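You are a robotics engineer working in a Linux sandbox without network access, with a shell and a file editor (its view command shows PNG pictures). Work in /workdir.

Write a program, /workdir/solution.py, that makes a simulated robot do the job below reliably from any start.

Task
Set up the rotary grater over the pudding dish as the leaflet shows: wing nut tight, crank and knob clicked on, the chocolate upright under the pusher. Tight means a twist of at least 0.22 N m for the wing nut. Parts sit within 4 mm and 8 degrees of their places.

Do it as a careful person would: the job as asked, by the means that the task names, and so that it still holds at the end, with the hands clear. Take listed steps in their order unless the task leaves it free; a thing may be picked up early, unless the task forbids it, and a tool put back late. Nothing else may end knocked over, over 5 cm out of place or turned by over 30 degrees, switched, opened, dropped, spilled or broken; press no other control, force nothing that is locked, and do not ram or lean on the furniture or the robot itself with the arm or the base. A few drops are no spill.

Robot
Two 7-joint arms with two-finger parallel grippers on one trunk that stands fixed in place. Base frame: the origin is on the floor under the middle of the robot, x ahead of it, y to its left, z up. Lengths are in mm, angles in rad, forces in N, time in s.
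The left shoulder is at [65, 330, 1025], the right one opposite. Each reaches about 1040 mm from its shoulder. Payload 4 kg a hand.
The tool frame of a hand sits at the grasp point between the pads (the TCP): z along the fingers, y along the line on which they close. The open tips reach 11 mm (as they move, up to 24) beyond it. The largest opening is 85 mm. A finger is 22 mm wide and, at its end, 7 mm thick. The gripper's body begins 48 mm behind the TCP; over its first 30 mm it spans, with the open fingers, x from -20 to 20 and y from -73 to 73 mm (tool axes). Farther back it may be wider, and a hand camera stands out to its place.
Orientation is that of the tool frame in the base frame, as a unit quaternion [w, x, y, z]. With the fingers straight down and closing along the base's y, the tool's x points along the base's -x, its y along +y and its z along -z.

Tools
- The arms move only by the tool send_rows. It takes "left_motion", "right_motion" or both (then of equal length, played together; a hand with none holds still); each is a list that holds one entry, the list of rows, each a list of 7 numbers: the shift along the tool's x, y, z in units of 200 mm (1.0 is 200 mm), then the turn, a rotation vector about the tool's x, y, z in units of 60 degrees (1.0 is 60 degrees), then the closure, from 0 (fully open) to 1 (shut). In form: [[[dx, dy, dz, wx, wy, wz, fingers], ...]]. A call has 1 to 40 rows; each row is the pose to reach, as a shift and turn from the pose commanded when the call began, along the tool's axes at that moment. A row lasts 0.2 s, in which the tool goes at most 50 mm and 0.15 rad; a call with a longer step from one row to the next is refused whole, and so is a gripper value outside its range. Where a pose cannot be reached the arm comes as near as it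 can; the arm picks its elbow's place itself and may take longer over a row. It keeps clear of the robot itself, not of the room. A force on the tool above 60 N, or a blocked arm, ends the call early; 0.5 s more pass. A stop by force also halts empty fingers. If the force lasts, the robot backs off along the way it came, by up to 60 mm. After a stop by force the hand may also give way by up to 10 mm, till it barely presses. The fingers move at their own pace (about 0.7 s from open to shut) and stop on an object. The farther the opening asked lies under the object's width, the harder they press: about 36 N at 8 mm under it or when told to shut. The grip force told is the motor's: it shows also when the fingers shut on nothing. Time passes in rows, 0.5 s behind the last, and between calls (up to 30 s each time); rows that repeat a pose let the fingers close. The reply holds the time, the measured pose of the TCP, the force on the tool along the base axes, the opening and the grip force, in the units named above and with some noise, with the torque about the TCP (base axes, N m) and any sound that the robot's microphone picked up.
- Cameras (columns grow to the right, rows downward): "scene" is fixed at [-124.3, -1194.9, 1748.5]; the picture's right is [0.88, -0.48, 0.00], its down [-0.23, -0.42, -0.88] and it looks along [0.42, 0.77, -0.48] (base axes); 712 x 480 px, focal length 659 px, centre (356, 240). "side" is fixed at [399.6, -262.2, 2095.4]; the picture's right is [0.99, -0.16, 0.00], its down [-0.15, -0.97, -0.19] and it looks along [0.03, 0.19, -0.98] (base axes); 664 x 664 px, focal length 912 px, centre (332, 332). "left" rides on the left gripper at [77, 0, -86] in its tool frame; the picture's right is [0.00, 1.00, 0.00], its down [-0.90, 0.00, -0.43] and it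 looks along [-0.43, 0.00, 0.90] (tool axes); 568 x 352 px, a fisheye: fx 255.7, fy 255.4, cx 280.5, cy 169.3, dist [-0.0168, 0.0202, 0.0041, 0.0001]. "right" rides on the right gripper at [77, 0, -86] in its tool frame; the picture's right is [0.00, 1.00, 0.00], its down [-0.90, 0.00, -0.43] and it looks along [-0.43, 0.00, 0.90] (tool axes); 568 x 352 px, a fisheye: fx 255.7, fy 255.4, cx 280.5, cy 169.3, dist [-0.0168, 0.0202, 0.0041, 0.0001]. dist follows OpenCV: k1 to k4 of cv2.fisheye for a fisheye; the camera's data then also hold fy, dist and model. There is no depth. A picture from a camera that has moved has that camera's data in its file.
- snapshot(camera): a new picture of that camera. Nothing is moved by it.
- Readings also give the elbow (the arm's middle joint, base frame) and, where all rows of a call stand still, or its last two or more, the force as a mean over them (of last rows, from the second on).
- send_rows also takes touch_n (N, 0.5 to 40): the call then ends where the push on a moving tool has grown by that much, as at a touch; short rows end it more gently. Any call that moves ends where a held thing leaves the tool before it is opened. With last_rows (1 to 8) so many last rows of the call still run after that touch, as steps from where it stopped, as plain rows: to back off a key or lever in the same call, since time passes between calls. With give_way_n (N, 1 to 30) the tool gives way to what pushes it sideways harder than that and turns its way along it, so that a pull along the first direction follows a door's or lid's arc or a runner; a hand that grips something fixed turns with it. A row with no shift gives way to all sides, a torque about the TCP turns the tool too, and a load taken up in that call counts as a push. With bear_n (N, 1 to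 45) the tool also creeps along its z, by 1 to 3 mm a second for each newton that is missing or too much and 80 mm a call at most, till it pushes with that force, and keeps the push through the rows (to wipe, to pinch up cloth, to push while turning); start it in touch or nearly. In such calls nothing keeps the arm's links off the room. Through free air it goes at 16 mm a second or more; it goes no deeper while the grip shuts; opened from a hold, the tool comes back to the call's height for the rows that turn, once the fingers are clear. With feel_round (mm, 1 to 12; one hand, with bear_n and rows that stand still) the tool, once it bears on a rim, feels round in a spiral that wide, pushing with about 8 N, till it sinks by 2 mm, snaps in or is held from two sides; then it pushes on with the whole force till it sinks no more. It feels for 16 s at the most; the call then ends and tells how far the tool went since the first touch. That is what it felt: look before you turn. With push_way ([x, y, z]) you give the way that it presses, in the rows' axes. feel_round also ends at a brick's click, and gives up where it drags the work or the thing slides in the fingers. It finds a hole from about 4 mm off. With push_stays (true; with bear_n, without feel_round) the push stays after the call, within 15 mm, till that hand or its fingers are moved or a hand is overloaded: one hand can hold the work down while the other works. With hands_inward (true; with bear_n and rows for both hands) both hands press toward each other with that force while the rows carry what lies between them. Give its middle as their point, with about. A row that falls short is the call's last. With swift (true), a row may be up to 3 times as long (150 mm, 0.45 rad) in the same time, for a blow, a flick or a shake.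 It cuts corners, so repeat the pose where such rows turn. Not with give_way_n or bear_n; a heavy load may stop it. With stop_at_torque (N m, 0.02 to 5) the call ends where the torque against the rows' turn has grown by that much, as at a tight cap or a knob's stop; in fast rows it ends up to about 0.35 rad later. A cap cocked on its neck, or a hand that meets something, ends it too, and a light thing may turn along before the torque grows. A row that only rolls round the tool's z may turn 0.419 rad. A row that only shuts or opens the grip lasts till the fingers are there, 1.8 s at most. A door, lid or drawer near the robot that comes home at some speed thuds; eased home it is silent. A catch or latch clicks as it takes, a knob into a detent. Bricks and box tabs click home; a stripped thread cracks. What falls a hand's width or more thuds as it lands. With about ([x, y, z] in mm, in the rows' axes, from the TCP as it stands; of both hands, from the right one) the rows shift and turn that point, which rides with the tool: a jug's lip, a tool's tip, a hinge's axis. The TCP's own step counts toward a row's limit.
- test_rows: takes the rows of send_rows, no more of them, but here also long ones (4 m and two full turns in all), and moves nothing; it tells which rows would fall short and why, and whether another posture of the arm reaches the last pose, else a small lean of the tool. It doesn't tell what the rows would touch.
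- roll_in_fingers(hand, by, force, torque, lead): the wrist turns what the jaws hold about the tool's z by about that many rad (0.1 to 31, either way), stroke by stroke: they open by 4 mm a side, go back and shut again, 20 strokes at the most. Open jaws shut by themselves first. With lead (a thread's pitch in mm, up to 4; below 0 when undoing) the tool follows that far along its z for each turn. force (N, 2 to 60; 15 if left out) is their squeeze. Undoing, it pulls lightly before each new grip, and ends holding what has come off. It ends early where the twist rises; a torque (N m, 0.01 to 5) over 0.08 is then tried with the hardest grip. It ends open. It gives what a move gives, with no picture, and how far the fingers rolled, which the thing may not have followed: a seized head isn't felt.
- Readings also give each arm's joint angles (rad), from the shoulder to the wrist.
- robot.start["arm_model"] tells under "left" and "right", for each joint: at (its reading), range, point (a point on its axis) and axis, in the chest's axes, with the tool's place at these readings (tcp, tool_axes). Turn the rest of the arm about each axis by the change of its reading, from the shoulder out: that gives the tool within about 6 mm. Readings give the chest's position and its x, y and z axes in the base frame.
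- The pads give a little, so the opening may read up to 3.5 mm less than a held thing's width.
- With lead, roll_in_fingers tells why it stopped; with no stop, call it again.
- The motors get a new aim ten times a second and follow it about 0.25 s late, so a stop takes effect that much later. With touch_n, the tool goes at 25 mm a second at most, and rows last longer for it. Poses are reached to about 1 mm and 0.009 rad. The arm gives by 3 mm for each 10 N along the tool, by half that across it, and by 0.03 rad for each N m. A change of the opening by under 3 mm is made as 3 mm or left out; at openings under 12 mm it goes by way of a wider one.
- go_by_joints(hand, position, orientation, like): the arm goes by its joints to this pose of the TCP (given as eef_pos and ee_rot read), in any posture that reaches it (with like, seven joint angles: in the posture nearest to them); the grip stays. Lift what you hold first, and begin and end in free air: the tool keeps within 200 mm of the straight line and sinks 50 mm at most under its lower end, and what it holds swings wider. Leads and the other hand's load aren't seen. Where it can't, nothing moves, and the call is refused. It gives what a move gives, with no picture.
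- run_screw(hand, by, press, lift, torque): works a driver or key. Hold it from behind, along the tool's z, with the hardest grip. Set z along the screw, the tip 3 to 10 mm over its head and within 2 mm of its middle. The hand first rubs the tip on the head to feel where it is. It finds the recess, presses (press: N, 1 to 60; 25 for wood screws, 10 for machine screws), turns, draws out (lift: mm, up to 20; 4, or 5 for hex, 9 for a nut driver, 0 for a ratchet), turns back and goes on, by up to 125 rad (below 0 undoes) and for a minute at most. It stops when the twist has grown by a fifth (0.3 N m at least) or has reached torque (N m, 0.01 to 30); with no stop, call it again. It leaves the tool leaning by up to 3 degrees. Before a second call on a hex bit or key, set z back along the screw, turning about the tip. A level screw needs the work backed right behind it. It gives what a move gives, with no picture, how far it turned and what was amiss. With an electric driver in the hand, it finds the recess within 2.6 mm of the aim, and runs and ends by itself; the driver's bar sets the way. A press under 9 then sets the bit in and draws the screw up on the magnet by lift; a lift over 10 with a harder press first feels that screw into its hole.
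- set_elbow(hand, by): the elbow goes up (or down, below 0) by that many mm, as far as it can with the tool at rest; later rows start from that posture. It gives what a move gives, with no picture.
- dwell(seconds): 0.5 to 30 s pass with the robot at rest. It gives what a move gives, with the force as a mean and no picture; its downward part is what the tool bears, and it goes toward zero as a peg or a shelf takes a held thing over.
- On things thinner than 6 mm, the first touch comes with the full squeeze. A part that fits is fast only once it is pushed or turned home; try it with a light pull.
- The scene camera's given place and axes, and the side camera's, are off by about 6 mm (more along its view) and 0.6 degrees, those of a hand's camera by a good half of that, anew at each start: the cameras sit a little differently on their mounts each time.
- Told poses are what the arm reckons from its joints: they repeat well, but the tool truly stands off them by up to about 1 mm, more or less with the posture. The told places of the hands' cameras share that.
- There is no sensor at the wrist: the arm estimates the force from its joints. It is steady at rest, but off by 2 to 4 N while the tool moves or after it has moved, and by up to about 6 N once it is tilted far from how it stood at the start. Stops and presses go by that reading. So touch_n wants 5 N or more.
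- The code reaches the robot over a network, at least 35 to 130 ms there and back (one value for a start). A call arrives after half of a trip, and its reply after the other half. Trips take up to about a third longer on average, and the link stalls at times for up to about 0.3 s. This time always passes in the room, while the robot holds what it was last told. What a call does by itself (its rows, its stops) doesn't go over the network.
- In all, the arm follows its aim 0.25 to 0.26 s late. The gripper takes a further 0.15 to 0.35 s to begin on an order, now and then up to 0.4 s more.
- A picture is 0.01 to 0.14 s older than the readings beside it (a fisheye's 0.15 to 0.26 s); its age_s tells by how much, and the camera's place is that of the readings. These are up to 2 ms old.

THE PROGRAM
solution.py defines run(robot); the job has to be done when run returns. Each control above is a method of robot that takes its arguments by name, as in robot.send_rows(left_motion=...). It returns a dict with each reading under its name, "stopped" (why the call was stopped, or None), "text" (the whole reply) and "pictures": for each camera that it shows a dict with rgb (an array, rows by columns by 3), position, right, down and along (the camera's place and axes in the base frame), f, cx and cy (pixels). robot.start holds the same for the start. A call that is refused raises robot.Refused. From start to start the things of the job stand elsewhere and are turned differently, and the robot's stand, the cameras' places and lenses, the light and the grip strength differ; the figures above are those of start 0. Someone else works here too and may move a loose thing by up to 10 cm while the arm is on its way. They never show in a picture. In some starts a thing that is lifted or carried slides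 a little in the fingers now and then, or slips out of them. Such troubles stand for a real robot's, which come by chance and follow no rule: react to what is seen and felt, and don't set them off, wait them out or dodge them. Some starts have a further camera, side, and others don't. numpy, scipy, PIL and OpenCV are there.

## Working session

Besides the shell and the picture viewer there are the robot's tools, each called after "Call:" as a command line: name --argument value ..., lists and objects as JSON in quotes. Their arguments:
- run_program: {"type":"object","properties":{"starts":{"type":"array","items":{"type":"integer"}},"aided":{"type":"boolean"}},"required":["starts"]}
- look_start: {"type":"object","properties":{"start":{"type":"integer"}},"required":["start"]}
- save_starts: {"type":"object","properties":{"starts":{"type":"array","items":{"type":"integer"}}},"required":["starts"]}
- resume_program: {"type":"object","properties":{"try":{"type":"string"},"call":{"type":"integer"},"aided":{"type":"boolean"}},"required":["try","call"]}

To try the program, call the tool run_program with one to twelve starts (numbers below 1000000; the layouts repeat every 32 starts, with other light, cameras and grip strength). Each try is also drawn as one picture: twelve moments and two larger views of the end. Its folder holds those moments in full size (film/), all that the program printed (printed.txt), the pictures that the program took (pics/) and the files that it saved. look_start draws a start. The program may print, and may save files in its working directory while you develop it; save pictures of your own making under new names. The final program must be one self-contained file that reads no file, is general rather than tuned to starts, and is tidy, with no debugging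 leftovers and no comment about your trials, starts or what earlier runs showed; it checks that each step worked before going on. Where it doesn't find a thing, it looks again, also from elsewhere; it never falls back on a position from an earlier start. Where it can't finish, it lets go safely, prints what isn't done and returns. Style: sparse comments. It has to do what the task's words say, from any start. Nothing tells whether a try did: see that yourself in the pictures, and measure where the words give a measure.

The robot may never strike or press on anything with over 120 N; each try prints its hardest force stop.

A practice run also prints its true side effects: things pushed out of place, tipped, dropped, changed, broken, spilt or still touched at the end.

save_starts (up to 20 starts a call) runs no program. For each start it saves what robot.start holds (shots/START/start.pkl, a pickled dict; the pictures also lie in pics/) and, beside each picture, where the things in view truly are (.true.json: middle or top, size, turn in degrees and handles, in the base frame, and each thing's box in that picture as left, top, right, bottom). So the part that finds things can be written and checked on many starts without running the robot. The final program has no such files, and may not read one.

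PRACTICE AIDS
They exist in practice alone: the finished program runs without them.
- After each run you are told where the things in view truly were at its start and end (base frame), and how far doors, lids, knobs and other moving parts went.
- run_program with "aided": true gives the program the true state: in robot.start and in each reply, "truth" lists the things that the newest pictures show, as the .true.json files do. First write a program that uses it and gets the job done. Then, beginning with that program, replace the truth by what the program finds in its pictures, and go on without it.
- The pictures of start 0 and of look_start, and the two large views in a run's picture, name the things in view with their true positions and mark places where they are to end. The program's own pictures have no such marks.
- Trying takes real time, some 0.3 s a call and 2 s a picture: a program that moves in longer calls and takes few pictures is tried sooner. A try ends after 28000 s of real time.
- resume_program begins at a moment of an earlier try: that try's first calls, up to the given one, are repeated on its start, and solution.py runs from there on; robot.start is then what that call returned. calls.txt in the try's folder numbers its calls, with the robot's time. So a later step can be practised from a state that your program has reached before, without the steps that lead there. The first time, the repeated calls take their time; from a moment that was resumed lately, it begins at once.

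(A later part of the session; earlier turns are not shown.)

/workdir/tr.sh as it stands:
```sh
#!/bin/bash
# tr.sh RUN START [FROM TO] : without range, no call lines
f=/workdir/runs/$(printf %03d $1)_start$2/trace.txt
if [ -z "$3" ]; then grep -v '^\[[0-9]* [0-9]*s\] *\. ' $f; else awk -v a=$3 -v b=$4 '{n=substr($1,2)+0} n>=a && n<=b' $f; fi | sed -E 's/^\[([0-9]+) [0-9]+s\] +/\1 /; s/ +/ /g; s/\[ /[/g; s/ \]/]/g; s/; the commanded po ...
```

```bash
cd /workdir && cat src/k_handle.py src/l_next.py
```

```text
# ---------------------------------------------------------------- taking, carrying and setting down

HOVER = 55


class Handler(Watch):
    def holder(self, name):
        return next((arm for arm in self.arms if arm.holds == name), None)

    def take(self, plan):
        arm, name = plan.arm, plan.name
        self.park(self.other(arm))
        arm.open_to(plan.width + PLAY)
        self.travel(arm, plan.poses[0], plan.postures[1])
        arm.go(moved(plan.pick, HOVER * EZ))
        view, before = arm.look(), self.at[name]
        if not self.aloft(name):
            self.locate(view, name)
        self.watch(view)
        if self.missing:
            raise Trouble(f"the {' and the '.join(sorted(self.missing))} can't be seen where expected")
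        alike = spins(360) if len(SPINS[name]) > 4 else SPINS[name]
        pick = min((self.at[name] @ S @ inv(before) @ plan.pick for S in alike), key=lambda T: gap(T, plan.pick)[1])
        far, turned = gap(pick, plan.pick)
        if far > 7 or turned > 12:
            raise Trouble(f"the {name} lies otherwise than thought")
        self.missing.add(name)
        arm.go(moved(pick, 35 * EZ), touch_n=12)
        arm.go(pick, step=4, touch_n=10)
        arm.open_to(0)
        if not -4.5 < arm.opening - plan.width < 3:
            raise Trouble(f"the fingers have missed the {name}")
        self.missing.discard(name)
        arm.holds, arm.held, arm.width = name, inv(arm.T) @ pick @ plan.held, arm.opening
        arm.go(moved(arm.T, 25 * EZ), step=8)

    def fetch(self, plan):
        """Bring the part before its goal."""
        arm = self.busy = plan.arm
        if not arm.holds:
            self.take(plan)
        self.park(self.other(arm))
        for T, q in zip(plan.poses, plan.postures[1:]):
            arm.hop(q, T)

    def let_go(self, arm):
        arm.holds, width = None, arm.opening
        for wider in (3.5, PLAY - 2):
            arm.open_to(min(85, width + wider))
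        self.withdraw(arm)

    def lower(self, arm):
        """Straight down until the held part stands, and leave it there."""
        name = arm.holds
        height = apply(self.at[name], CLOUD[name])[:, 2].min() - COUNTER
        if not arm.slide(-max(height - 8, 0) * EZ, step=5, touch_n=8)["stopped"]:
            arm.slide(-(min(height, 8) + 4) * EZ, step=1.5, touch_n=6)
        self.let_go(arm)

    def set_down(self, plan):
        arm, name = plan.arm, plan.name
        turned_over = name != "knob" and abs(plan.goal.pose[2, 2] - self.at[name][2, 2]) > 0.4
        self.fetch(plan)
        self.locate_in_hand(arm.look(), arm)
        T = moved(plan.goal.pose @ inv(arm.held), plan.goal.out)
        if any(Planner(self, name, self.at).places(arm.held, plan.width, [plan.goal])):
            arm.go(T, step=8, touch_n=12)
        self.lower(arm)
        self.at[name] = resting(name, self.at[name])
        self.examine(name) if turned_over else self.locate(arm.look(), name)

    def free_spots(self, name, keep_clear):
        """Places on the counter, well apart, where the part can stand; the roomiest and handiest first."""
        P = plane(np.arange(0, 260, 15), np.arange(30, 480, 15), 0).reshape(-1, 3) + self.on_counter(0, 0)
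        taken = np.r_[cloud({k: T for k, T in self.at.items() if k != name}), np.reshape(keep_clear, (-1, 3))]
        room = cKDTree(taken[:, :2]).query(P[:, :2])[0] - min(RADIUS[name], 65)
        far = np.max([np.linalg.norm((P - arm.chain.shoulder)[:, :2], axis=1) for arm in self.arms], 0)
        worth = np.minimum(room, 40) - 0.03 * np.linalg.norm(P - centre(name, self.at[name]), axis=1) - 0.15 * np.maximum(far - 600, 0)
        spots = []
        for k in np.argsort(-worth):
            if room[k] > 6 and all(np.linalg.norm(P[k] - spot) > 70 for spot in spots):
                spots.append(P[k])
        return spots[:5]

    def lay_anew(self, name, suits, keep_clear=()):
        """A plan that lays the part elsewhere so that it suits what comes next; `suits` gives the cost of that."""
        planner, seat, options = Planner(self, name, self.at, self.holder(name)), seat_of(name, self.at, self.loose), []
        others = cKDTree(cloud({k: T for k, T in self.at.items() if k != name}))
        for k, rest in list(enumerate(rests(name)))[name == "drum":1 if name == "dish" else None]:
            unusual = 0 if k == 0 and name != "knob" else 60 + centre(name, rest)[2]
            if k and name in ("housing", "crank", "nut") and angle(rest[2, :3], self.at[name][2, :3]) < 10:
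                unusual = 20
            for rank, spot in enumerate(self.free_spots(name, keep_clear)):
                for S in spins(8)[:max(1, 8 // len(SPINS[name])) if abs(rest[2, 2]) > 0.99 else 8]:
                    T = pose(spot) @ S @ rest
                    P = apply(T, CLOUD[name][::4])
                    if self.over_counter(P).all() and others.query(P, distance_upper_bound=6)[0].min() > 5:
                        options.append((unusual + 22 * rank + apart(name, T, seat)[1] / 2, T))
        best, weighed = None, 0
        for _, T in sorted(options, key=lambda option: option[0])[:80]:
            plan = planner.best([Goal(T @ A, 25 * EZ, 0) for A in ALIKE[name]], effort=20)
            if plan and (best is None or plan.cost + 10 < best.cost):
                plan, weighed = plan._replace(cost=plan.cost + suits(self.at | {name: T})), weighed + 1
                if plan.cost < (best.cost if best else np.inf):
                    best = plan
            if best and best.cost < 50 + 4 * weighed:
                break
        return best


# ---------------------------------------------------------------- deciding what to move next

EASY = 40


class Strategy(Handler):
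    def __init__(self, robot):
        super().__init__(robot)
        self.detours, self.shut, self.laid = Counter(), {}, set()

    def foreseen(self, name, at):
        """The things as they will stand when it is this part's turn."""
        return at | {part: seat_of(part, at, self.loose) for part in earlier(name) if part in self.loose}

    def seat_plan(self, name, at=None):
        """The plan that mounts the part now or, with the things `at` other poses, when its turn has come."""
        things = self.at if at is None else self.foreseen(name, at)
        planner = Planner(self, name, things, self.holder(name) if at is None else None, earlier(name))
        backed = (lambda plan: self.backing_pose(plan, things) is not None) if name in CLICKED else None
        return planner.best(seat_goals(name, things, self.loose), backed, 120 if at is None else 40)

    def seat_cost(self, name, at):
        plan = self.seat_plan(name, at)
        return plan.cost if plan else np.inf

    def backing_pose(self, plan, at):
        """Tool pose and posture in which the other hand backs the drum while the plan's hand pushes."""
        arm, other = plan.arm, self.other(plan.arm)
        points = cloud({k: T for k, T in at.items() if k not in (plan.name, "drum")})
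        space = self.space(other, points, hand_balls(36), alone=True)
        C, r = arm_balls(arm.chain, np.array(plan.postures[-2:]), hand_balls(plan.width))
        space.balls = np.r_[space.balls, np.c_[C[0], r], np.c_[C[1], r]]
        best = np.inf, None
        for cost, T in sorted(backing(at["drum"]), key=lambda option: option[0]):
            before = moved(T, 10 * at["drum"][:3, 2])
            if cost < best[0] and min(hand_clearance(A, 36, points) for A in [T] + upward(before)) > 6:
                Q, effort = space.thread([space.postures(A, 14) for A in (moved(before, 60 * EZ), T)], other.q)
                if cost + effort < best[0]:
                    best = cost + effort, (T, Q[0])
        return best[1]

    def aside(self, name, keep_clear=()):
        """A plan that lays the part out of the way, if possible so that it is easy to mount from there."""
        return self.lay_anew(name, lambda at: min(self.seat_cost(name, at), 70), keep_clear)

    def shut_in(self, name):
        """Will the parts mounted before it leave hardly a way to take this one?"""
        def ways(at):
            planner = Planner(self, name, at)
            grips = (T for cost, _, T, _ in planner.grips() if cost < 30)
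            return len(list(islice((T for T in grips if any(len(planner.stage(arm, T)[0]) for arm in self.arms)), 12)))

        if name not in self.shut or apart(name, self.shut[name][0], self.at[name])[0] > 5:
            then = ways({k: T for k, T in self.foreseen(name, self.at).items() if k not in later(name)})
            self.shut[name] = self.at[name], then < 5 and ways({k: self.at[k] for k in (name, "base")}) > 2 * then + 1
        return self.shut[name][1]

    def make_way(self, name):
        """A plan that moves a loose thing which hinders the mounting of this part."""
        others = {k: self.at[k] for k in self.loose - {name}}
        ideal = self.seat_plan(name, {k: T for k, T in self.at.items() if k not in others})
        blockers = in_the_way(ideal, others) if ideal and ideal.cost < EASY else []
        return next(filter(None, (self.aside(k, swept(ideal)) for k in blockers)), None)

    def clear_round(self, name):
        """A plan that moves the nearest loose thing away from this part or its seat."""
        spots = np.array([centre(name, self.at[name]), centre(name, seat_of(name, self.at, self.loose))])
        far = {k: np.linalg.norm((spots - centre(k, self.at[k]))[:, :2], axis=1).min() - RADIUS[k] for k in self.loose - {name}}
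        clear = np.concatenate([disc(spot, RADIUS[name] + 60) for spot in spots])
        return next(filter(None, (self.aside(k, clear) for k in sorted(far, key=far.get) if far[k] < RADIUS[name] + 55)), None)

    def next_move(self, name):
        """A plan, and whether it mounts the part or only makes way for that or for a later part."""
        holding = self.holder(name)
        for part in [] if holding else later(name):
            plan = self.detours[part] < 2 and self.shut_in(part) and self.aside(part, disc(self.at["base"][:3, 3], 125))
            if plan:
                self.detours[part] += 1
                return plan, False
        direct = self.seat_plan(name)
        if direct and (self.detours[name] > 2 or direct.cost < EASY * (2 if holding or name in self.laid else 1)):
            return direct, True
        self.detours[name] += 1
        if self.detours[name] > 8:
            raise Lost(f"there is no way to bring the {name} to its place")
        plan = (not holding and self.make_way(name)) or self.lay_anew(name, lambda at: self.seat_cost(name, at))
        if direct and (not plan or plan.name == name and plan.cost > direct.cost + 5):
            return direct, True
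        plan = plan or (self.aside(name) if holding else self.clear_round(name) or self.aside(name))
        if not plan and holding:
            raise Lost(f"there is no place to put the {name}")
        if not plan:
            self.missing.add(name)
            raise Trouble(f"there is no way to take the {name} as it seems to lie")
        self.laid.add(plan.name)
        return plan, False

    def set_aside(self, name, keep_clear=()):
        plan = self.aside(name, keep_clear)
        if plan is None:
            raise Lost(f"there is no place to put the {name} aside")
        self.set_down(plan)
```

```bash
cd /workdir && cat src/j_watch.py; cat dev_tail.py
```

```text
# ---------------------------------------------------------------- keeping track of the things

SURVEY = ((60, 100, -60), (200, 110, -45), (200, 270, 0), (190, 420, 45), (50, 420, 90), (50, 270, 30))
LEFT_SURVEY = ((60, 400, 30), (170, 440, -45), (110, 250, 0))
LARGE, SMALL = ("base", "housing", "drum", "dish", "hopper", "crank", "pusher"), ("chocolate", "knob", "washer", "nut")
NEAR_ALIKE = {"knob": shift(z=35) @ DOWN, "hopper": turn(EZ, 90), "pusher": turn(EZ, 90)}
IN_FINGERS, SLIPPED = vec(0.7, 0.3, 0.7, 0.5, 1.5, 0.5), vec(1.5, 0.4, 1.5, 1, 3, 1)
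SEATED = vec(1.5, 1.5, 1.5, 3, 3, 3)
THREE_SIDES = ((0, 80), (60, 50), (-60, 50))


class Watch(Cell):
    def __init__(self, robot):
        super().__init__(robot)
        self.missing, self.ruled_out = set(LARGE + SMALL), defaultdict(list)
        self.oriented = False

    def assembly(self):
        return {name: T for name, T in self.at.items() if name not in self.loose and name != "rest"}

    def aloft(self, name):
        return centre(name, self.at[name])[2] > COUNTER + 100

    def known(self):
        gone = self.missing | (set(self.assembly()) if "base" in self.missing else set())
        return {name: T for name, T in self.at.items() if name not in gone}

    def put(self, name, T):
        """Note a thing's new pose; what is mounted on the base goes with it."""
        if name == "base" and name in self.at:
            change = T @ inv(self.at[name])
            self.at.update({part: change @ A for part, A in self.assembly().items()})
        self.at[name] = T
        self.missing.discard(name)

    def note_rest(self):
        """The drum's rest is under the drum, if that lies so high."""
        T = self.at["drum"]
        if abs(centre("drum", T)[2] - COUNTER - 29) < 1:
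            self.at["rest"] = shift(*apply(T, (0, 0, 51))[:2], COUNTER) @ turn(EZ, heading(T[:3, 2]))

    def calibrate(self, arm, views):
        for attempt in range(4):
            mount = camera_mount([view.pic for view in views]) if views else None
            if mount is not None:
                return self.remount(arm, views, mount)
            views += self.survey(arm, [(120, 400 - 90 * attempt, 40 * attempt)])
        raise Trouble(f"the {arm.side} camera doesn't show its fingers")

    def remount(self, arm, views, mount):
        arm.mount = mount
        for view in views:
            view.mount = mount

    def get_bearings(self):
        """Find the counter, tune the hands' cameras and find the parts."""
        self.corner = find_hob([arm.view(self.reply) for arm in self.arms])
        if self.corner is None:
            self.corner = find_hob([View(self.robot.snapshot(camera="scene")["pictures"]["scene"], screen=np.zeros((0, 3, 3)))])
        if self.corner is None:
            raise Trouble("the counter isn't in sight")
        self.room, seen = kitchen(self.corner), {}
        for arm, stops in ((self.left, LEFT_SURVEY), (self.right, SURVEY)):
            seen[arm] = self.survey(arm, stops)
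            self.calibrate(arm, seen[arm])
        views = seen[self.left] + seen[self.right]
        self.recognise(views, LARGE)
        for arm in (self.right, self.left, self.right) if self.at else ():
            self.remount(arm, seen[arm], camera_lean(seen[arm], self.at))
            for name, T in self.at.items():
                self.at[name] = refit(views, name, T, self.at).pose
        finds, self.oriented = self.recognise(views, LARGE) | self.recognise(views, SMALL), True
        for name in finds:
            if finds[name] < 0.62:
                self.check_find(name)

    def recognise(self, views, names, any_way=False):
        """Search the pictures for those of these things that are missing; gives how well each find matches."""
        names, finds = [name for name in names if name in self.missing], {}
        if not names or not views:
            return finds
        masked = {name: T for name, T in self.known().items() if name != "base" or not any_way}
        scan = Scan(views, self.corner + (-60, -46), self.corner + (316, 540), masked)
        for name in names:
            ways = [(k, 0) for k in range(len(rests(name)) if any_way or name == "knob" else 1)]
            ways += [(k, PLATE) for k, _ in ways if any_way and name != "base"]
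            match = max((search(scan, views, name, self.known(), way, self.ruled_out[name], 6) for way in ways), key=share)
            if match.share > 0.5:
                self.put(name, self.right_way_round(views, match.pose) if name == "base" else match.pose)
                finds[name] = match.share
                if name == "drum" and "rest" not in self.at:
                    self.note_rest()
        return finds

    def right_way_round(self, views, T):
        """The base's plate looks the same from both ends; what stands on it tells them apart."""
        mounted = [MESH[name].at(inv(self.at["base"]) @ A) for name, A in self.assembly().items() if name != "base"]
        fittings, hiding = sum(mounted, base_fittings()), screens(views, "base", T, self.known())
        T = max((T @ S for S in spins(2)), key=lambda A: fit(views, fittings, A, ON_COUNTER / 5, None, hiding, FINE).share)
        return refit(views, "base", T, self.known()).pose

    def check_find(self, name):
        views = self.look_closely(centre(name, self.at[name]))
        if views and not self.locate(views[0], name):
            self.ruled_out[name].append(self.at[name])

    def examine(self, name):
        """See from three sides whether a part is where it was found, and how it lies."""
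        self.missing.add(name)
        spot = centre(name, self.at[name])
        views = [view for side in THREE_SIDES for view in self.look_closely(spot, *side)]
        match = how_it_lies(views, name, spot, self.known()) if views else Match(self.at[name], 1, 0)
        if match.share < 0.5 or room_gap(self.walls, centre(name, match.pose)) < 0:
            return self.ruled_out[name].append(self.at[name])
        self.put(name, match.pose)
        if name == "drum":
            self.note_rest()

    def find_missing(self):
        """Look for the missing things round where they were, then all over the counter."""
        spots = [centre(name, self.at[name])[:2] - self.corner for name in self.missing & set(self.at)]
        near = [(*np.clip(p + (0, 45 * np.sign(yaw)), 0, (260, 480)), yaw) for p in spots for yaw in (-70, 0, 70)]
        arm = self.left if near and self.parked(self.right) else self.right
        rounds = [(arm, near), (self.other(arm), near), (self.right, SURVEY), (self.left, [(x, y, -yaw) for x, y, yaw in SURVEY])]
        views = []
        for arm, stops in rounds:
            if self.missing and stops:
                views = self.survey(arm, stops) + views[:6]
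                for _ in range(2):
                    for name in self.recognise(views, LARGE + SMALL, any_way=True):
                        self.check_find(name) if name == "base" else self.examine(name)
        self.ruled_out.clear()

    def locate(self, view, name):
        """Take a loose part's pose anew from a close picture; false if it isn't there."""
        T = self.at[name]
        match = polish([view], name, refit([view], name, T, self.at, reaches=WIDE), self.at)
        if name in NEAR_ALIKE and (name != "knob" or abs(T[2, 2]) < 0.5):
            rival = resting(name, match.pose @ NEAR_ALIKE[name], top_under(name, T))
            match = max(match, polish([view], name, refit([view], name, rival, self.at), self.at), key=share)
        if match.share < (0.5 if right_colour([view], name, match.pose, self.at) else 0.75):
            self.missing.add(name)
            return False
        self.put(name, match.pose)
        return True

    def locate_assembly(self, view, focus):
        """Take the pose of the base and all on it anew, going most by what is near the focus."""
        base = self.at["base"]
        parts = {name: inv(base) @ T for name, T in self.assembly().items()}
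        firm = scene({name: T for name, T in parts.items() if name not in ("crank", "knob", "chocolate", "pusher")})
        hiding = [[view.screen] + [apply(T, MESH[name].tris) for name, T in self.at.items() if name not in parts or name == "crank"]]
        level = shift(*base[:2, 3], COUNTER) @ turn(EZ, heading(base[:3, 0]))

        def near(T):
            return fit([view], firm, T, vec(4, 4, 0.15, 0.03, 0.03, 1.5), pose(focus), hiding, WIDE, 60)

        match = near(level)
        if match.share < 0.48:
            pushed = max((near(moved(level, vec(*d, 0))) for d in np.r_[circle(8, 6), circle(16, 10)]), key=share)
            match = near(pushed.pose) if pushed.share > max(match.share + 0.15, 0.5) else match
        if match.share > 0.4:
            self.put("base", match.pose)
        elif match.share < 0.22 and match.length > 25:
            self.missing.add("base")
            raise Trouble("the base isn't where it was")

    def locate_in_hand(self, view, arm):
        """Take the held part's pose in the fingers anew; it may have slid down or turned between the pads."""
        name, T = arm.holds, arm.T
        mesh, hiding = MESH[name], screens([view], name, T @ arm.held, self.at)
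        pads = T @ shift(z=tip_reach(arm.opening) - 8)
        match = fit([view], mesh, T @ arm.held, IN_FINGERS, pads, hiding, FINE)
        if match.share < 0.68:
            down = unit(-T[2, :3] * vec(1, 0, 1) + 0.01 * EZ)
            slides = [d * down for d in (0, 4, 8, 12, 17)] + [-4 * down, 4 * np.cross(EY, down), -4 * np.cross(EY, down)]
            best = 0.1
            for slide, turned, twisted in product(slides, (0, -8, 8, -18, 18), (0, -8, 8) if name == "knob" else (0,)):
                start = pads @ nudge(np.r_[slide, twisted, turned, 0]) @ inv(pads) @ T @ arm.held
                slipped = fit([view], mesh, start, SLIPPED, pads, hiding, WIDE[2:])
                far, swung = gap(inv(pads) @ slipped.pose @ inv(T @ arm.held) @ pads, np.eye(4))
                gain = slipped.share - match.share - min(0.015 * far + 0.01 * swung, 0.2)
                if gain > best and slipped.share > 0.5:
                    best, found = gain, slipped
            if best > 0.1:
                # depth shows only in the part's size, so a small change of it counts for nothing
                sight = unit(centre(name, self.at[name]) - view.T[:3, 3])
                deeper, doubt = (centre(name, found.pose) - centre(name, self.at[name])) @ sight, 45 / RADIUS[name]
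                match = found._replace(pose=moved(found.pose, -np.clip(deeper, -doubt, doubt) * sight))
        if match.share > 0.4:
            arm.held, self.at[name] = inv(T) @ match.pose, match.pose
        return match.share

    def locate_crank(self, view):
        """Take the crank's swing anew, from where its bare pin stands out; if the knob hides that, from its edges."""
        plumb, eye = self.at["housing"] @ SEATS["crank"].pose, view.T[:3, 3]
        before = screens([view], "crank", self.at["crank"], self.at)
        hiding = np.concatenate(before[0] + [lathe((12.4, 0), (12.4, 19)).at(plumb).tris])

        def contrast(T):
            axis = apply(T, [(PIN, 0, z) for z in range(9, 29)])
            P = axis[:, None] + np.arange(-6.25, 6.3, 0.5)[:, None] * unit(np.cross(T[:3, 2], axis[0] - eye))
            uv = view.project(P)
            seen = view.shows(uv).all(1) & ~hidden(P[:, 0], hiding, eye) & ~hidden(P[:, -1], hiding, eye)
            colour = (view.sample(view.channels, uv) * vec(0.3, 1, 1))[seen].sum(0) / (seen.sum() + 2)
            left, right = (np.linalg.norm(side.mean(0) - colour[5:-5].mean(0)) for side in (colour[:5], colour[-5:]))
            return np.sqrt(left * right)

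        T = max((plumb @ turn(EZ, swung) for swung in np.arange(-30, 30.1, 0.25)), key=contrast)
        if contrast(T) < 25:
            match = max((fit([view], MESH["crank"], plumb @ turn(EZ, swung), vec(0.3, 0.3, 0.3, 0.1, 0.1, 4), plumb, before, FINE)
                         for swung in range(-24, 25, 6)), key=share)
            T = match.pose if match.share > 0.4 else self.at["crank"]
        self.at["crank"] = T

    def locate_chocolate(self, views):
        """Take the chocolate's place anew and give its offsets and its twist; in the dark chute only its hue shows it."""
        hopper = refit(views[:1], "hopper", self.at["hopper"], self.at, SEATED, WIDE[1:]).pose
        top = moved(self.at["housing"], (hopper - self.at["hopper"])[:3, 3] * (1, 1, 0)) @ SEATS["pusher"].pose
        P, twists = plane(np.arange(-20, 20.1, 0.5), np.arange(-20, 20.1, 0.5), 0), np.arange(-16, 17)
        near, far = np.sort(np.abs(P[..., :2]), -1).transpose(2, 0, 1)
        square = ((11.2 - far) * np.exp(-0.5 * ((11.2 - far) / 1.5) ** 2) * (near < 10)).astype(np.float32)
        middle, scores = far < 6, []
        for twist in twists:
            spots = apply(top @ turn(EZ, twist), P)
            light, red, yellow = np.mean([view.sample(view.channels, view.project(spots)) for view in views], 0).transpose(2, 0, 1)
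            hue = (red - 0.6 * yellow) / np.maximum(light, np.median(light[middle]) + 1e-3)
            scores.append(cv2.filter2D(np.clip(hue - np.median(hue[middle]), -0.5, 0.15).astype(np.float32), -1, square)[middle])
        best = np.max(scores, 1)
        x, y, _ = apply(turn(EZ, twists[best.argmax()]), P[middle][scores[best.argmax()].argmax()])
        y = np.clip(y, -3, 3)
        self.at["chocolate"] = top @ shift(x, y, -30)
        return x, y, np.average(twists, weights=np.maximum(best - 0.85 * best.max(), 1e-9))

    def locate_wings(self, view):
        """Take the wing nut's turn anew, if the picture clearly shows another."""
        T, play = self.at["nut"], vec(0.4, 0.4, 1, 0.5, 0.5, 6)
        matches = [refit([view], "nut", T @ turn(EZ, turned), self.at, play) for turned in range(0, 180, 12)]
        if max(matches, key=share).share > max(matches[0].share + 0.15, 0.5):
            self.at["nut"] = max(matches, key=share).pose

    def watch(self, view):
        """Notice if a thing in the picture has been moved."""
        for name in self.loose - self.missing - {arm.holds for arm in self.arms} | {"base"}:
            T = self.at[name]
            if np.linalg.norm(centre(name, T) - view.T[:3, 3]) < 330 and not self.aloft(name):
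                match = refit([view], name, T, self.at, reaches=WIDE)
                if match.length > 1.5 * RADIUS[name] + 10 and match.share < 0.2:
                    self.missing.add(name)


# ---- dev logging
import pickle, time, traceback, functools, sys
np.set_printoptions(precision=1, suppress=True, linewidth=220)
_LOG = open('trace.txt', 'w'); _N = [0]; _T0 = time.time(); _JOB = []; _TAG = ['']; _DEPTH = [0]
NAMES={'grater base':'base','grater housing':'housing','thick washer':'washer','pudding dish':'dish','grater drum':'drum','grater hopper':'hopper','chocolate chunk':'chocolate','grater pusher':'pusher','wing nut':'nut','grater crank':'crank','crank knob':'knob','drum rest':'rest'}
CAP = 4200; _TROUBLES = [0]
class _Cap(BaseException): pass
def log(*a):
    print(f'[{_N[0]} {time.time()-_T0:.0f}s]', ' ' * _DEPTH[0], *a, file=_LOG, flush=True)
def _state(job):
    return dict(at=dict(job.at), loose=set(job.loose), missing=set(job.missing), corner=job.corner, tight=getattr(job,'tight',False), screwed=getattr(job,'screwed',0), moves=Counter(job.detours),
                arms={a.side: (a.mount, a.closure, a.holds, a.held, a.width) for a in job.arms}, n=_N[0])
class _Robot:
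    def __init__(s, robot): s.r = robot; s.start = robot.start; s.Refused = robot.Refused
    def __getattr__(s, name):
        def f(**kw):
            if time.time() - _T0 > CAP or _TROUBLES[0] > 6: raise _Cap()
            try: r = getattr(s.r, name)(**kw)
            except s.Refused as e:
                log('REFUSED', name, str(e)[:300]); raise
            _N[0] += 1
            if name in ('send_rows', 'go_by_joints') and _JOB:
                with open('q.pkl', 'ab') as o: pickle.dump((_N[0], _TAG[0], name, kw, {a.side: (a.q, a.T, np.array(r[a.side + '_joint angles']), read_pose(r, a.side), np.array(r[a.side + '_elbow'])) for a in _JOB[0].arms}), o)
            if name == 'snapshot':
                j = _JOB[0]; cam = kw['camera']
                rec = dict(tag=f'{_TAG[0]}@{_N[0]}', cam=cam, pic=r['pictures'][cam], truth=r.get('truth'), left=j.left.T, right=j.right.T, op=(j.left.opening, j.right.opening), mount=getattr(getattr(j, cam, None), 'mount', None), state=_state(j))
                with open('log.pkl', 'ab') as o: pickle.dump(rec, o)
                s.truth = {NAMES[t['name']]: t for t in r.get('truth') or [] if t['name'] in NAMES}
            else:
                ex = [l for l in r['text'].split('\n') if l.strip() and not l.startswith(('left_','right_','chest','clock','truth','left joints','right joints','stops so far','hardest press'))]
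                side = kw.get('hand') or ('left' if 'left_motion' in kw else 'right' if 'right_motion' in kw else None)
                opts = {k: v for k, v in kw.items() if k in ('touch_n', 'feel_round', 'stop_at_torque')}
                for sd in ([side] if side and not ('left_motion' in kw and 'right_motion' in kw) else ['left','right'] if side else []):
                    log('  .', name[:4], sd[0], np.array(r[sd + '_eef_pos']), 'F', np.array(r[sd + '_contact_force']), 'Mz', r[sd + '_moment'][2], *(['sw', round(heading((inv(_JOB[0].at['base']) @ read_pose(r, sd))[:3, 2]) - 90), round(_JOB[0].screwed), 'nut', [(t['yaw'], t['centre'][2]) for t in r.get('truth') or [] if t['name'] == 'wing nut']] if _TAG[0].startswith('tighten') else []), 'op', r[sd + '_opening'], opts or '', ' | '.join(ex)[:260], *(['q', r[sd + '_joint angles']] if 'out of reach' in r['text'] or 'leant' in r['text'] else []))
                if not side and ex: log('  .', name, ' | '.join(ex)[:260])
            return r
        return f
def _mid(name):
    P = MESH[name].tris.reshape(-1, 3); return (P.min(0) + P.max(0)) / 2
def _err(job, name):
    t = getattr(job.robot, 'truth', {}).get(name)
    return '' if t is None or name not in job.at else f"err {apply(job.at[name], _mid(name)) - t['centre']} tilt {t.get('tilt')} yaw {t.get('yaw')}"
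def _show(x):
    if isinstance(x, Plan):
        E = x.goal.pose @ inv(x.held)
        return f'<{x.name} {x.arm.side} c{x.cost:.0f} w{x.width:.0f} lean {lean(x.pick):.0f}/{lean(E):.0f} cam {E[2,0]:.1f} n{len(x.poses)} to {x.goal.pose[:3,3]}>'
    if isinstance(x, Arm): return x.side
    if isinstance(x, Match): return f'M({x.share:.2f},{x.length})'
    if isinstance(x, (str, bool, float, np.floating)): return f'{x:.2f}' if isinstance(x, (float, np.floating)) else str(x)
    if isinstance(x, tuple): return ' '.join(map(_show, x))
    return ''
def _wrap(cls, name, tag=False, quiet=False):
    f = getattr(cls, name)
    @functools.wraps(f)
    def g(self, *a, **k):
        if tag: _TAG[0] = name + '_' + next((x.name if isinstance(x, Plan) else x for x in a if isinstance(x, (Plan, str))), '')
        if not quiet: log(name, *map(_show, a))
        _TROUBLES[0] += name == 'recover' and _TAG[0] != 'finish'
        if name == 'finish': _TAG[0] = 'finish'
        if name in ('set_down', 'find_missing', 'turn_base'): _EV.append(name + (':' + a[0].name if a else ''))
        if name == 'step':
            with open('steps.pkl', 'ab') as o: pickle.dump(_state(self), o)
        _DEPTH[0] += 1; before = dict(self.at); _BEST[0] = Match(None, 0, 0)
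        try: r = f(self, *a, **k)
        except Exception as e:
            _DEPTH[0] -= 1
            if not hasattr(e, 'told'): log('!!', name, repr(e)[:200]); e.told = 1
            raise
        _DEPTH[0] -= 1
        if name == 'locate_crank': log(name, _show(r), 'swing', round(np.degrees(np.arcsin(self.at['crank'][2, 1])), 1), _err(self, 'crank'))
        elif name == 'locate_chocolate':
            t = self.robot.truth; log(name, _show(r), 'true', (vec(*t['chocolate']['centre']) - t['hopper']['centre']) @ self.at['housing'][:3, :3] if 'chocolate' in t and 'hopper' in t else ''); _EV.append(f'choc{np.round(r,1)}')
            if FORCE and self.landings == 0: return 9, 0, 0
        elif name == 'examine':
            log('   examined', a[0], 'missing' if a[0] in self.missing else '', centre(a[0], self.at[a[0]]), np.round(self.at[a[0]][2, :3], 2).tolist(), _err(self, a[0]), _WAYS)
        elif name == 'watch':
            if self.missing: log('watch missing', self.missing)
        elif name == 'shut_in':
            if r: log('shut_in', a[0])
        elif name.startswith('locate') or name == 'sits':
            n = a[1] if name == 'locate' else 'base' if name == 'locate_assembly' else a[1].holds if name == 'locate_in_hand' else 'nut' if name == 'locate_wings' else a[0]
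            T = _BEST[0].pose if name == 'sits' and _BEST[0].pose is not None and n != 'chocolate' else self.at[n]
            log(name, n, _show(_BEST[0]), _show(r), 'moved', centre(n, T) - centre(n, before[n]), f'{apart(n, T, before[n])[1]:.1f}deg', _err(self, n))
        elif name == 'recognise':
            for n in self.at:
                if n not in before or before[n] is not self.at[n]: log('   found', n, centre(n, self.at[n]), self.at[n][2, :3], _err(self, n))
            log('   missing', self.missing)
        elif _show(r) and name != 'step': log(name, '->', _show(r))
        return r
    setattr(cls, name, g)
_EV = []; _LAST = [None]; _BEST = [Match(None, 0, 0)]
_fit0 = fit
def fit(*a, **k):
    _LAST[0] = _fit0(*a, **k); _BEST[0] = max(_BEST[0], _LAST[0], key=share); return _LAST[0]
for _n in ('step', 'next_move', 'lay_anew', 'insert', 'click_on', 'let_go', 'recover', 'back_drum', 'recognise', 'nut_postures', 'make_way', 'clear_round', 'finish'):
    if hasattr(Job, _n): _wrap(Job, _n)
for _n in ('examine', 'take', 'set_down', 'seat', 'tighten', 'aim', 'find_missing', 'get_bearings', 'turn_base', 'inspect', 'confirm'):
    if hasattr(Job, _n): _wrap(Job, _n, True, _n == 'confirm')
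for _n in ('locate', 'locate_assembly', 'locate_in_hand', 'sits', 'locate_crank', 'locate_wings', 'locate_chocolate', 'watch', 'shut_in'): _wrap(Job, _n, quiet=True)
_WAYS = []; _search0 = search; _lies0 = how_it_lies
def search(scan, views, name, at, way, ruled_out, tries):
    m = _search0(scan, views, name, at, way, ruled_out, tries)
    if m.pose is not None: _WAYS.append((*way, round(float(m.share), 2)))
    return m
def how_it_lies(*a):
    _WAYS.clear(); m = _lies0(*a); _WAYS.append(round(float(m.share), 2)); return m
_rel0 = Wrench.release
def _rel(self):
    r = _rel0(self); log('   strain', round(r, 2), 'idle', round(self.idle, 2)); return r
Wrench.release = _rel
_tighten0 = Job.tighten
def _tighten(self):
    _tighten0(self); _EV.append(f'turns{self.screwed/360:.2f}')
    if STOP == 'tighten': raise _Cap()
Job.tighten = _tighten
STOP = None
_init0 = Job.__init__
def _init(self, robot):
    _init0(self, robot); _JOB.append(self)
Job.__init__ = _init
_run0 = run
RESUME = FORCE = UNTIGHT = None
def run(robot):
    if RESUME:
        import glob
        d = glob.glob(f'/workdir/runs/{RESUME[0]}')[0]; S = []
        with open(d + '/steps.pkl', 'rb') as f:
            while f.peek(1): S.append(pickle.load(f))
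        st = [s for s in S if s['n'] == RESUME[1]][-1]; _N[0] = st['n']
        robot.start.setdefault('arm_model', pickle.load(open('/workdir/shots/0/start.pkl', 'rb'))['arm_model'])
        def bearings(job):
            job.at, job.loose, job.missing, job.corner, job.tight, job.detours = (st[k] for k in ('at', 'loose', 'missing', 'corner', 'tight', 'moves'))
            job.tight = job.tight and not UNTIGHT; job.oriented = True; job.room = kitchen(job.corner); job.screwed = st.get('screwed', 0)
            for a in job.arms: a.mount, a.closure, a.holds, a.held, a.width = st['arms'][a.side]
        Job.get_bearings = bearings
    try: _run0(_Robot(robot))
    except _Cap: log('CAP'); print('CAP')
    except Exception:
        log(traceback.format_exc()); print(traceback.format_exc()[-300:])
    try:
        j = _JOB[0]; print('summary', ' '.join(_EV))
    except Exception: pass
    log('END', _JOB[0].reply['clock'], 'loose', _JOB[0].loose); print('calls', _N[0], 'real', round(time.time() - _T0), 'loose', _JOB[0].loose)
```

```bash
cd /workdir && W=240 ./tr.sh 49 11 828 872; ls runs/049_start11/pics | awk -F_ '$1+0>=850 && $1+0<=875' | head -20; ls runs/049_start11/pics | head -5
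```

```text
830 . send r [478.4 -11.9 1109.8] F [-1.4 -0.9 0.1] Mz -0.04 op 85.2 
830 locate_chocolate -1.00 -2.50 -0.12 true [-1. -2. -13.]
830 step
830 lay_anew hopper 
830 lay_anew -> <hopper left c74 w42 lean 10/10 cam 0.2 n7 to [396. -221. 900.]>
830 set_down <hopper left c74 w42 lean 10/10 cam 0.2 n7 to [396. -221. 900.]>
830 take <hopper left c74 w42 lean 10/10 cam 0.2 n7 to [396. -221. 900.]>
831 . go_b r [329.3 -179.1 1164.6] F [-0.3 -0.3 0.3] Mz -0.01 op 85.2 
832 . go_b r [149.8 -300.4 1150.1] F [-0.5 0.2 0.7] Mz 0.05 op 85.2 
833 . send l [150. 299.8 1150.] F [2.2 -0.1 0.1] Mz -0.14 op 54.2 
834 . go_b l [224.8 195.5 1187.3] F [2.5 -0.2 0.9] Mz 0.0 op 54.2 
835 . go_b l [243.6 173.5 1194.7] F [1.8 0.8 1.] Mz -0.13 op 54.2 
836 . go_b l [499.9 -5.3 1159.2] F [2.1 0.7 0.1] Mz -0.02 op 54.2 
837 . send l [499.9 -5.8 1133.6] F [2.2 -0.8 0.6] Mz 0.03 op 54.2 
840 . send l [499.4 -5.6 1113.9] F [1.8 -0.2 2.6] Mz -0.04 op 54.2 {'touch_n': 12} 
841 . send l [499.9 -5.2 1079.3] F [1.3 0.1 1.7] Mz 0.08 op 54.2 {'touch_n': 10} 
842 . send l [500. -5.1 1079.7] F [1.5 -0.1 4.3] Mz 0.08 op 41.9 
843 . send l [500.2 -5.2 1103.7] F [1.6 0.2 0.7] Mz -0.14 op 41.9 
844 . go_b l [499.8 -4.9 1159.3] F [2.9 0.3 -0.6] Mz -0.18 op 41.9 
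845 . go_b l [479.1 -48.5 1128.5] F [2.3 -0.4 1.] Mz -0.11 op 41.9 
846 . go_b l [457.8 -91. 1097.5] F [1.6 0.2 0.8] Mz 0.01 op 41.9 
847 . go_b l [437.3 -133.4 1047.4] F [2.3 0.4 0.] Mz -0.04 op 41.9 
848 . go_b l [416.9 -176.4 997.3] F [1.7 -0.9 0.2] Mz -0.11 op 41.9 
849 . go_b l [395.8 -218.6 967.] F [2.3 -0.3 -0.5] Mz -0.03 op 41.9 
850 . go_b l [395.8 -218.6 967.] F [2.3 -0.3 -0.6] Mz -0.02 op 41.9 
852 locate_in_hand hopper M(0.80,125.0) 0.80 moved [-0.7 -1.3 -2.3] 0.3deg err [-1.1 -0.5 1.1] tilt 0 yaw -90.0
853 . send l [397.1 -216.7 970.2] F [1.5 -0.6 0.] Mz -0.15 op 41.9 {'touch_n': 12} 
854 . send l [396.7 -217.1 952.8] F [2.9 0.4 -0.1] Mz -0.06 op 41.9 {'touch_n': 8} 
855 . send l [397. -217.4 945.3] F [3.3 0. 0.4] Mz 0.03 op 41.9 {'touch_n': 6} stopped in row 10 : TOUCH
855 let_go left
856 . send l [397. -217.4 945.2] F [3.1 0.1 -0.1] Mz 0.02 op 45.9 
857 . send l [397. -217.4 945.3] F [3.1 0.1 -0.1] Mz 0.03 op 52.1 
858 . send l [397.2 -217.1 980.3] F [1.8 -0.6 -0.2] Mz -0.16 op 52.1 {'touch_n': 15} 
860 locate hopper M(0.88,149.0) True moved [-0.4 0.2 -0.] 0.1deg err [-1.3 -0.1 0.1] tilt 0 yaw -90.0
860 step
860 lay_anew chocolate 
860 lay_anew -> <chocolate left c23 w22 lean 10/10 cam 0.2 n5 to [441. -131. 900.]>
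860 set_down <chocolate left c23 w22 lean 10/10 cam 0.2 n5 to [441. -131. 900.]>
860 take <chocolate left c23 w22 lean 10/10 cam 0.2 n5 to [441. -131. 900.]>
861 . send l [397.2 -217. 980.] F [1.7 -0.7 -0.2] Mz -0.16 op 34.1 
862 . go_b l [496.7 -5.9 1156.4] F [2.6 -1.2 -0.1] Mz -0.23 op 34.1 
863 . send l [497.1 -6.2 1131.] F [3.1 -0.9 0.4] Mz -0.1 op 34.1 
866 . send l [496.5 -6.3 1110.8] F [0.8 0.4 1.1] Mz -0.1 op 34.1 {'touch_n': 12} 
867 . send l [497.5 -5.9 1080.3] F [1.9 0. 7.4] Mz -0.04 op 34.4 {'touch_n': 10} 
868 . send l [494.6 -6.3 1085.3] F [-3.7 1.5 14.8] Mz -0.01 op 0.0 
868 !! take Trouble('the fingers have missed the chocolate')
868 recover
869 . send l [495.1 -7. 1085.2] F [3. -0.4 0.9] Mz -0.14 op 12.1 
870 . send l [496.7 -6.4 1110.6] F [2.7 -0.1 0.2] Mz -0.15 op 12.1 {'touch_n': 15} 
870 step
870 find_missing
871 . send l [496.5 -6.6 1111.5] F [2.9 0.2 -0.6] Mz -0.17 op 85.2 
872 . go_b l [494.5 -6.5 1105.6] F [1.5 -0.8 0.7] Mz -0.06 op 85.2 
851_right.json
851_right.png
854_right.json
854_right.png
857_right.json
857_right.png
860_right.json
860_right.png
863_right.json
863_right.png
866_right.json
866_right.png
869_right.json
869_right.png
873_right.json
873_right.png
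000_left.json
000_left.png
000_right.json
000_right.png
000_scene.json
```

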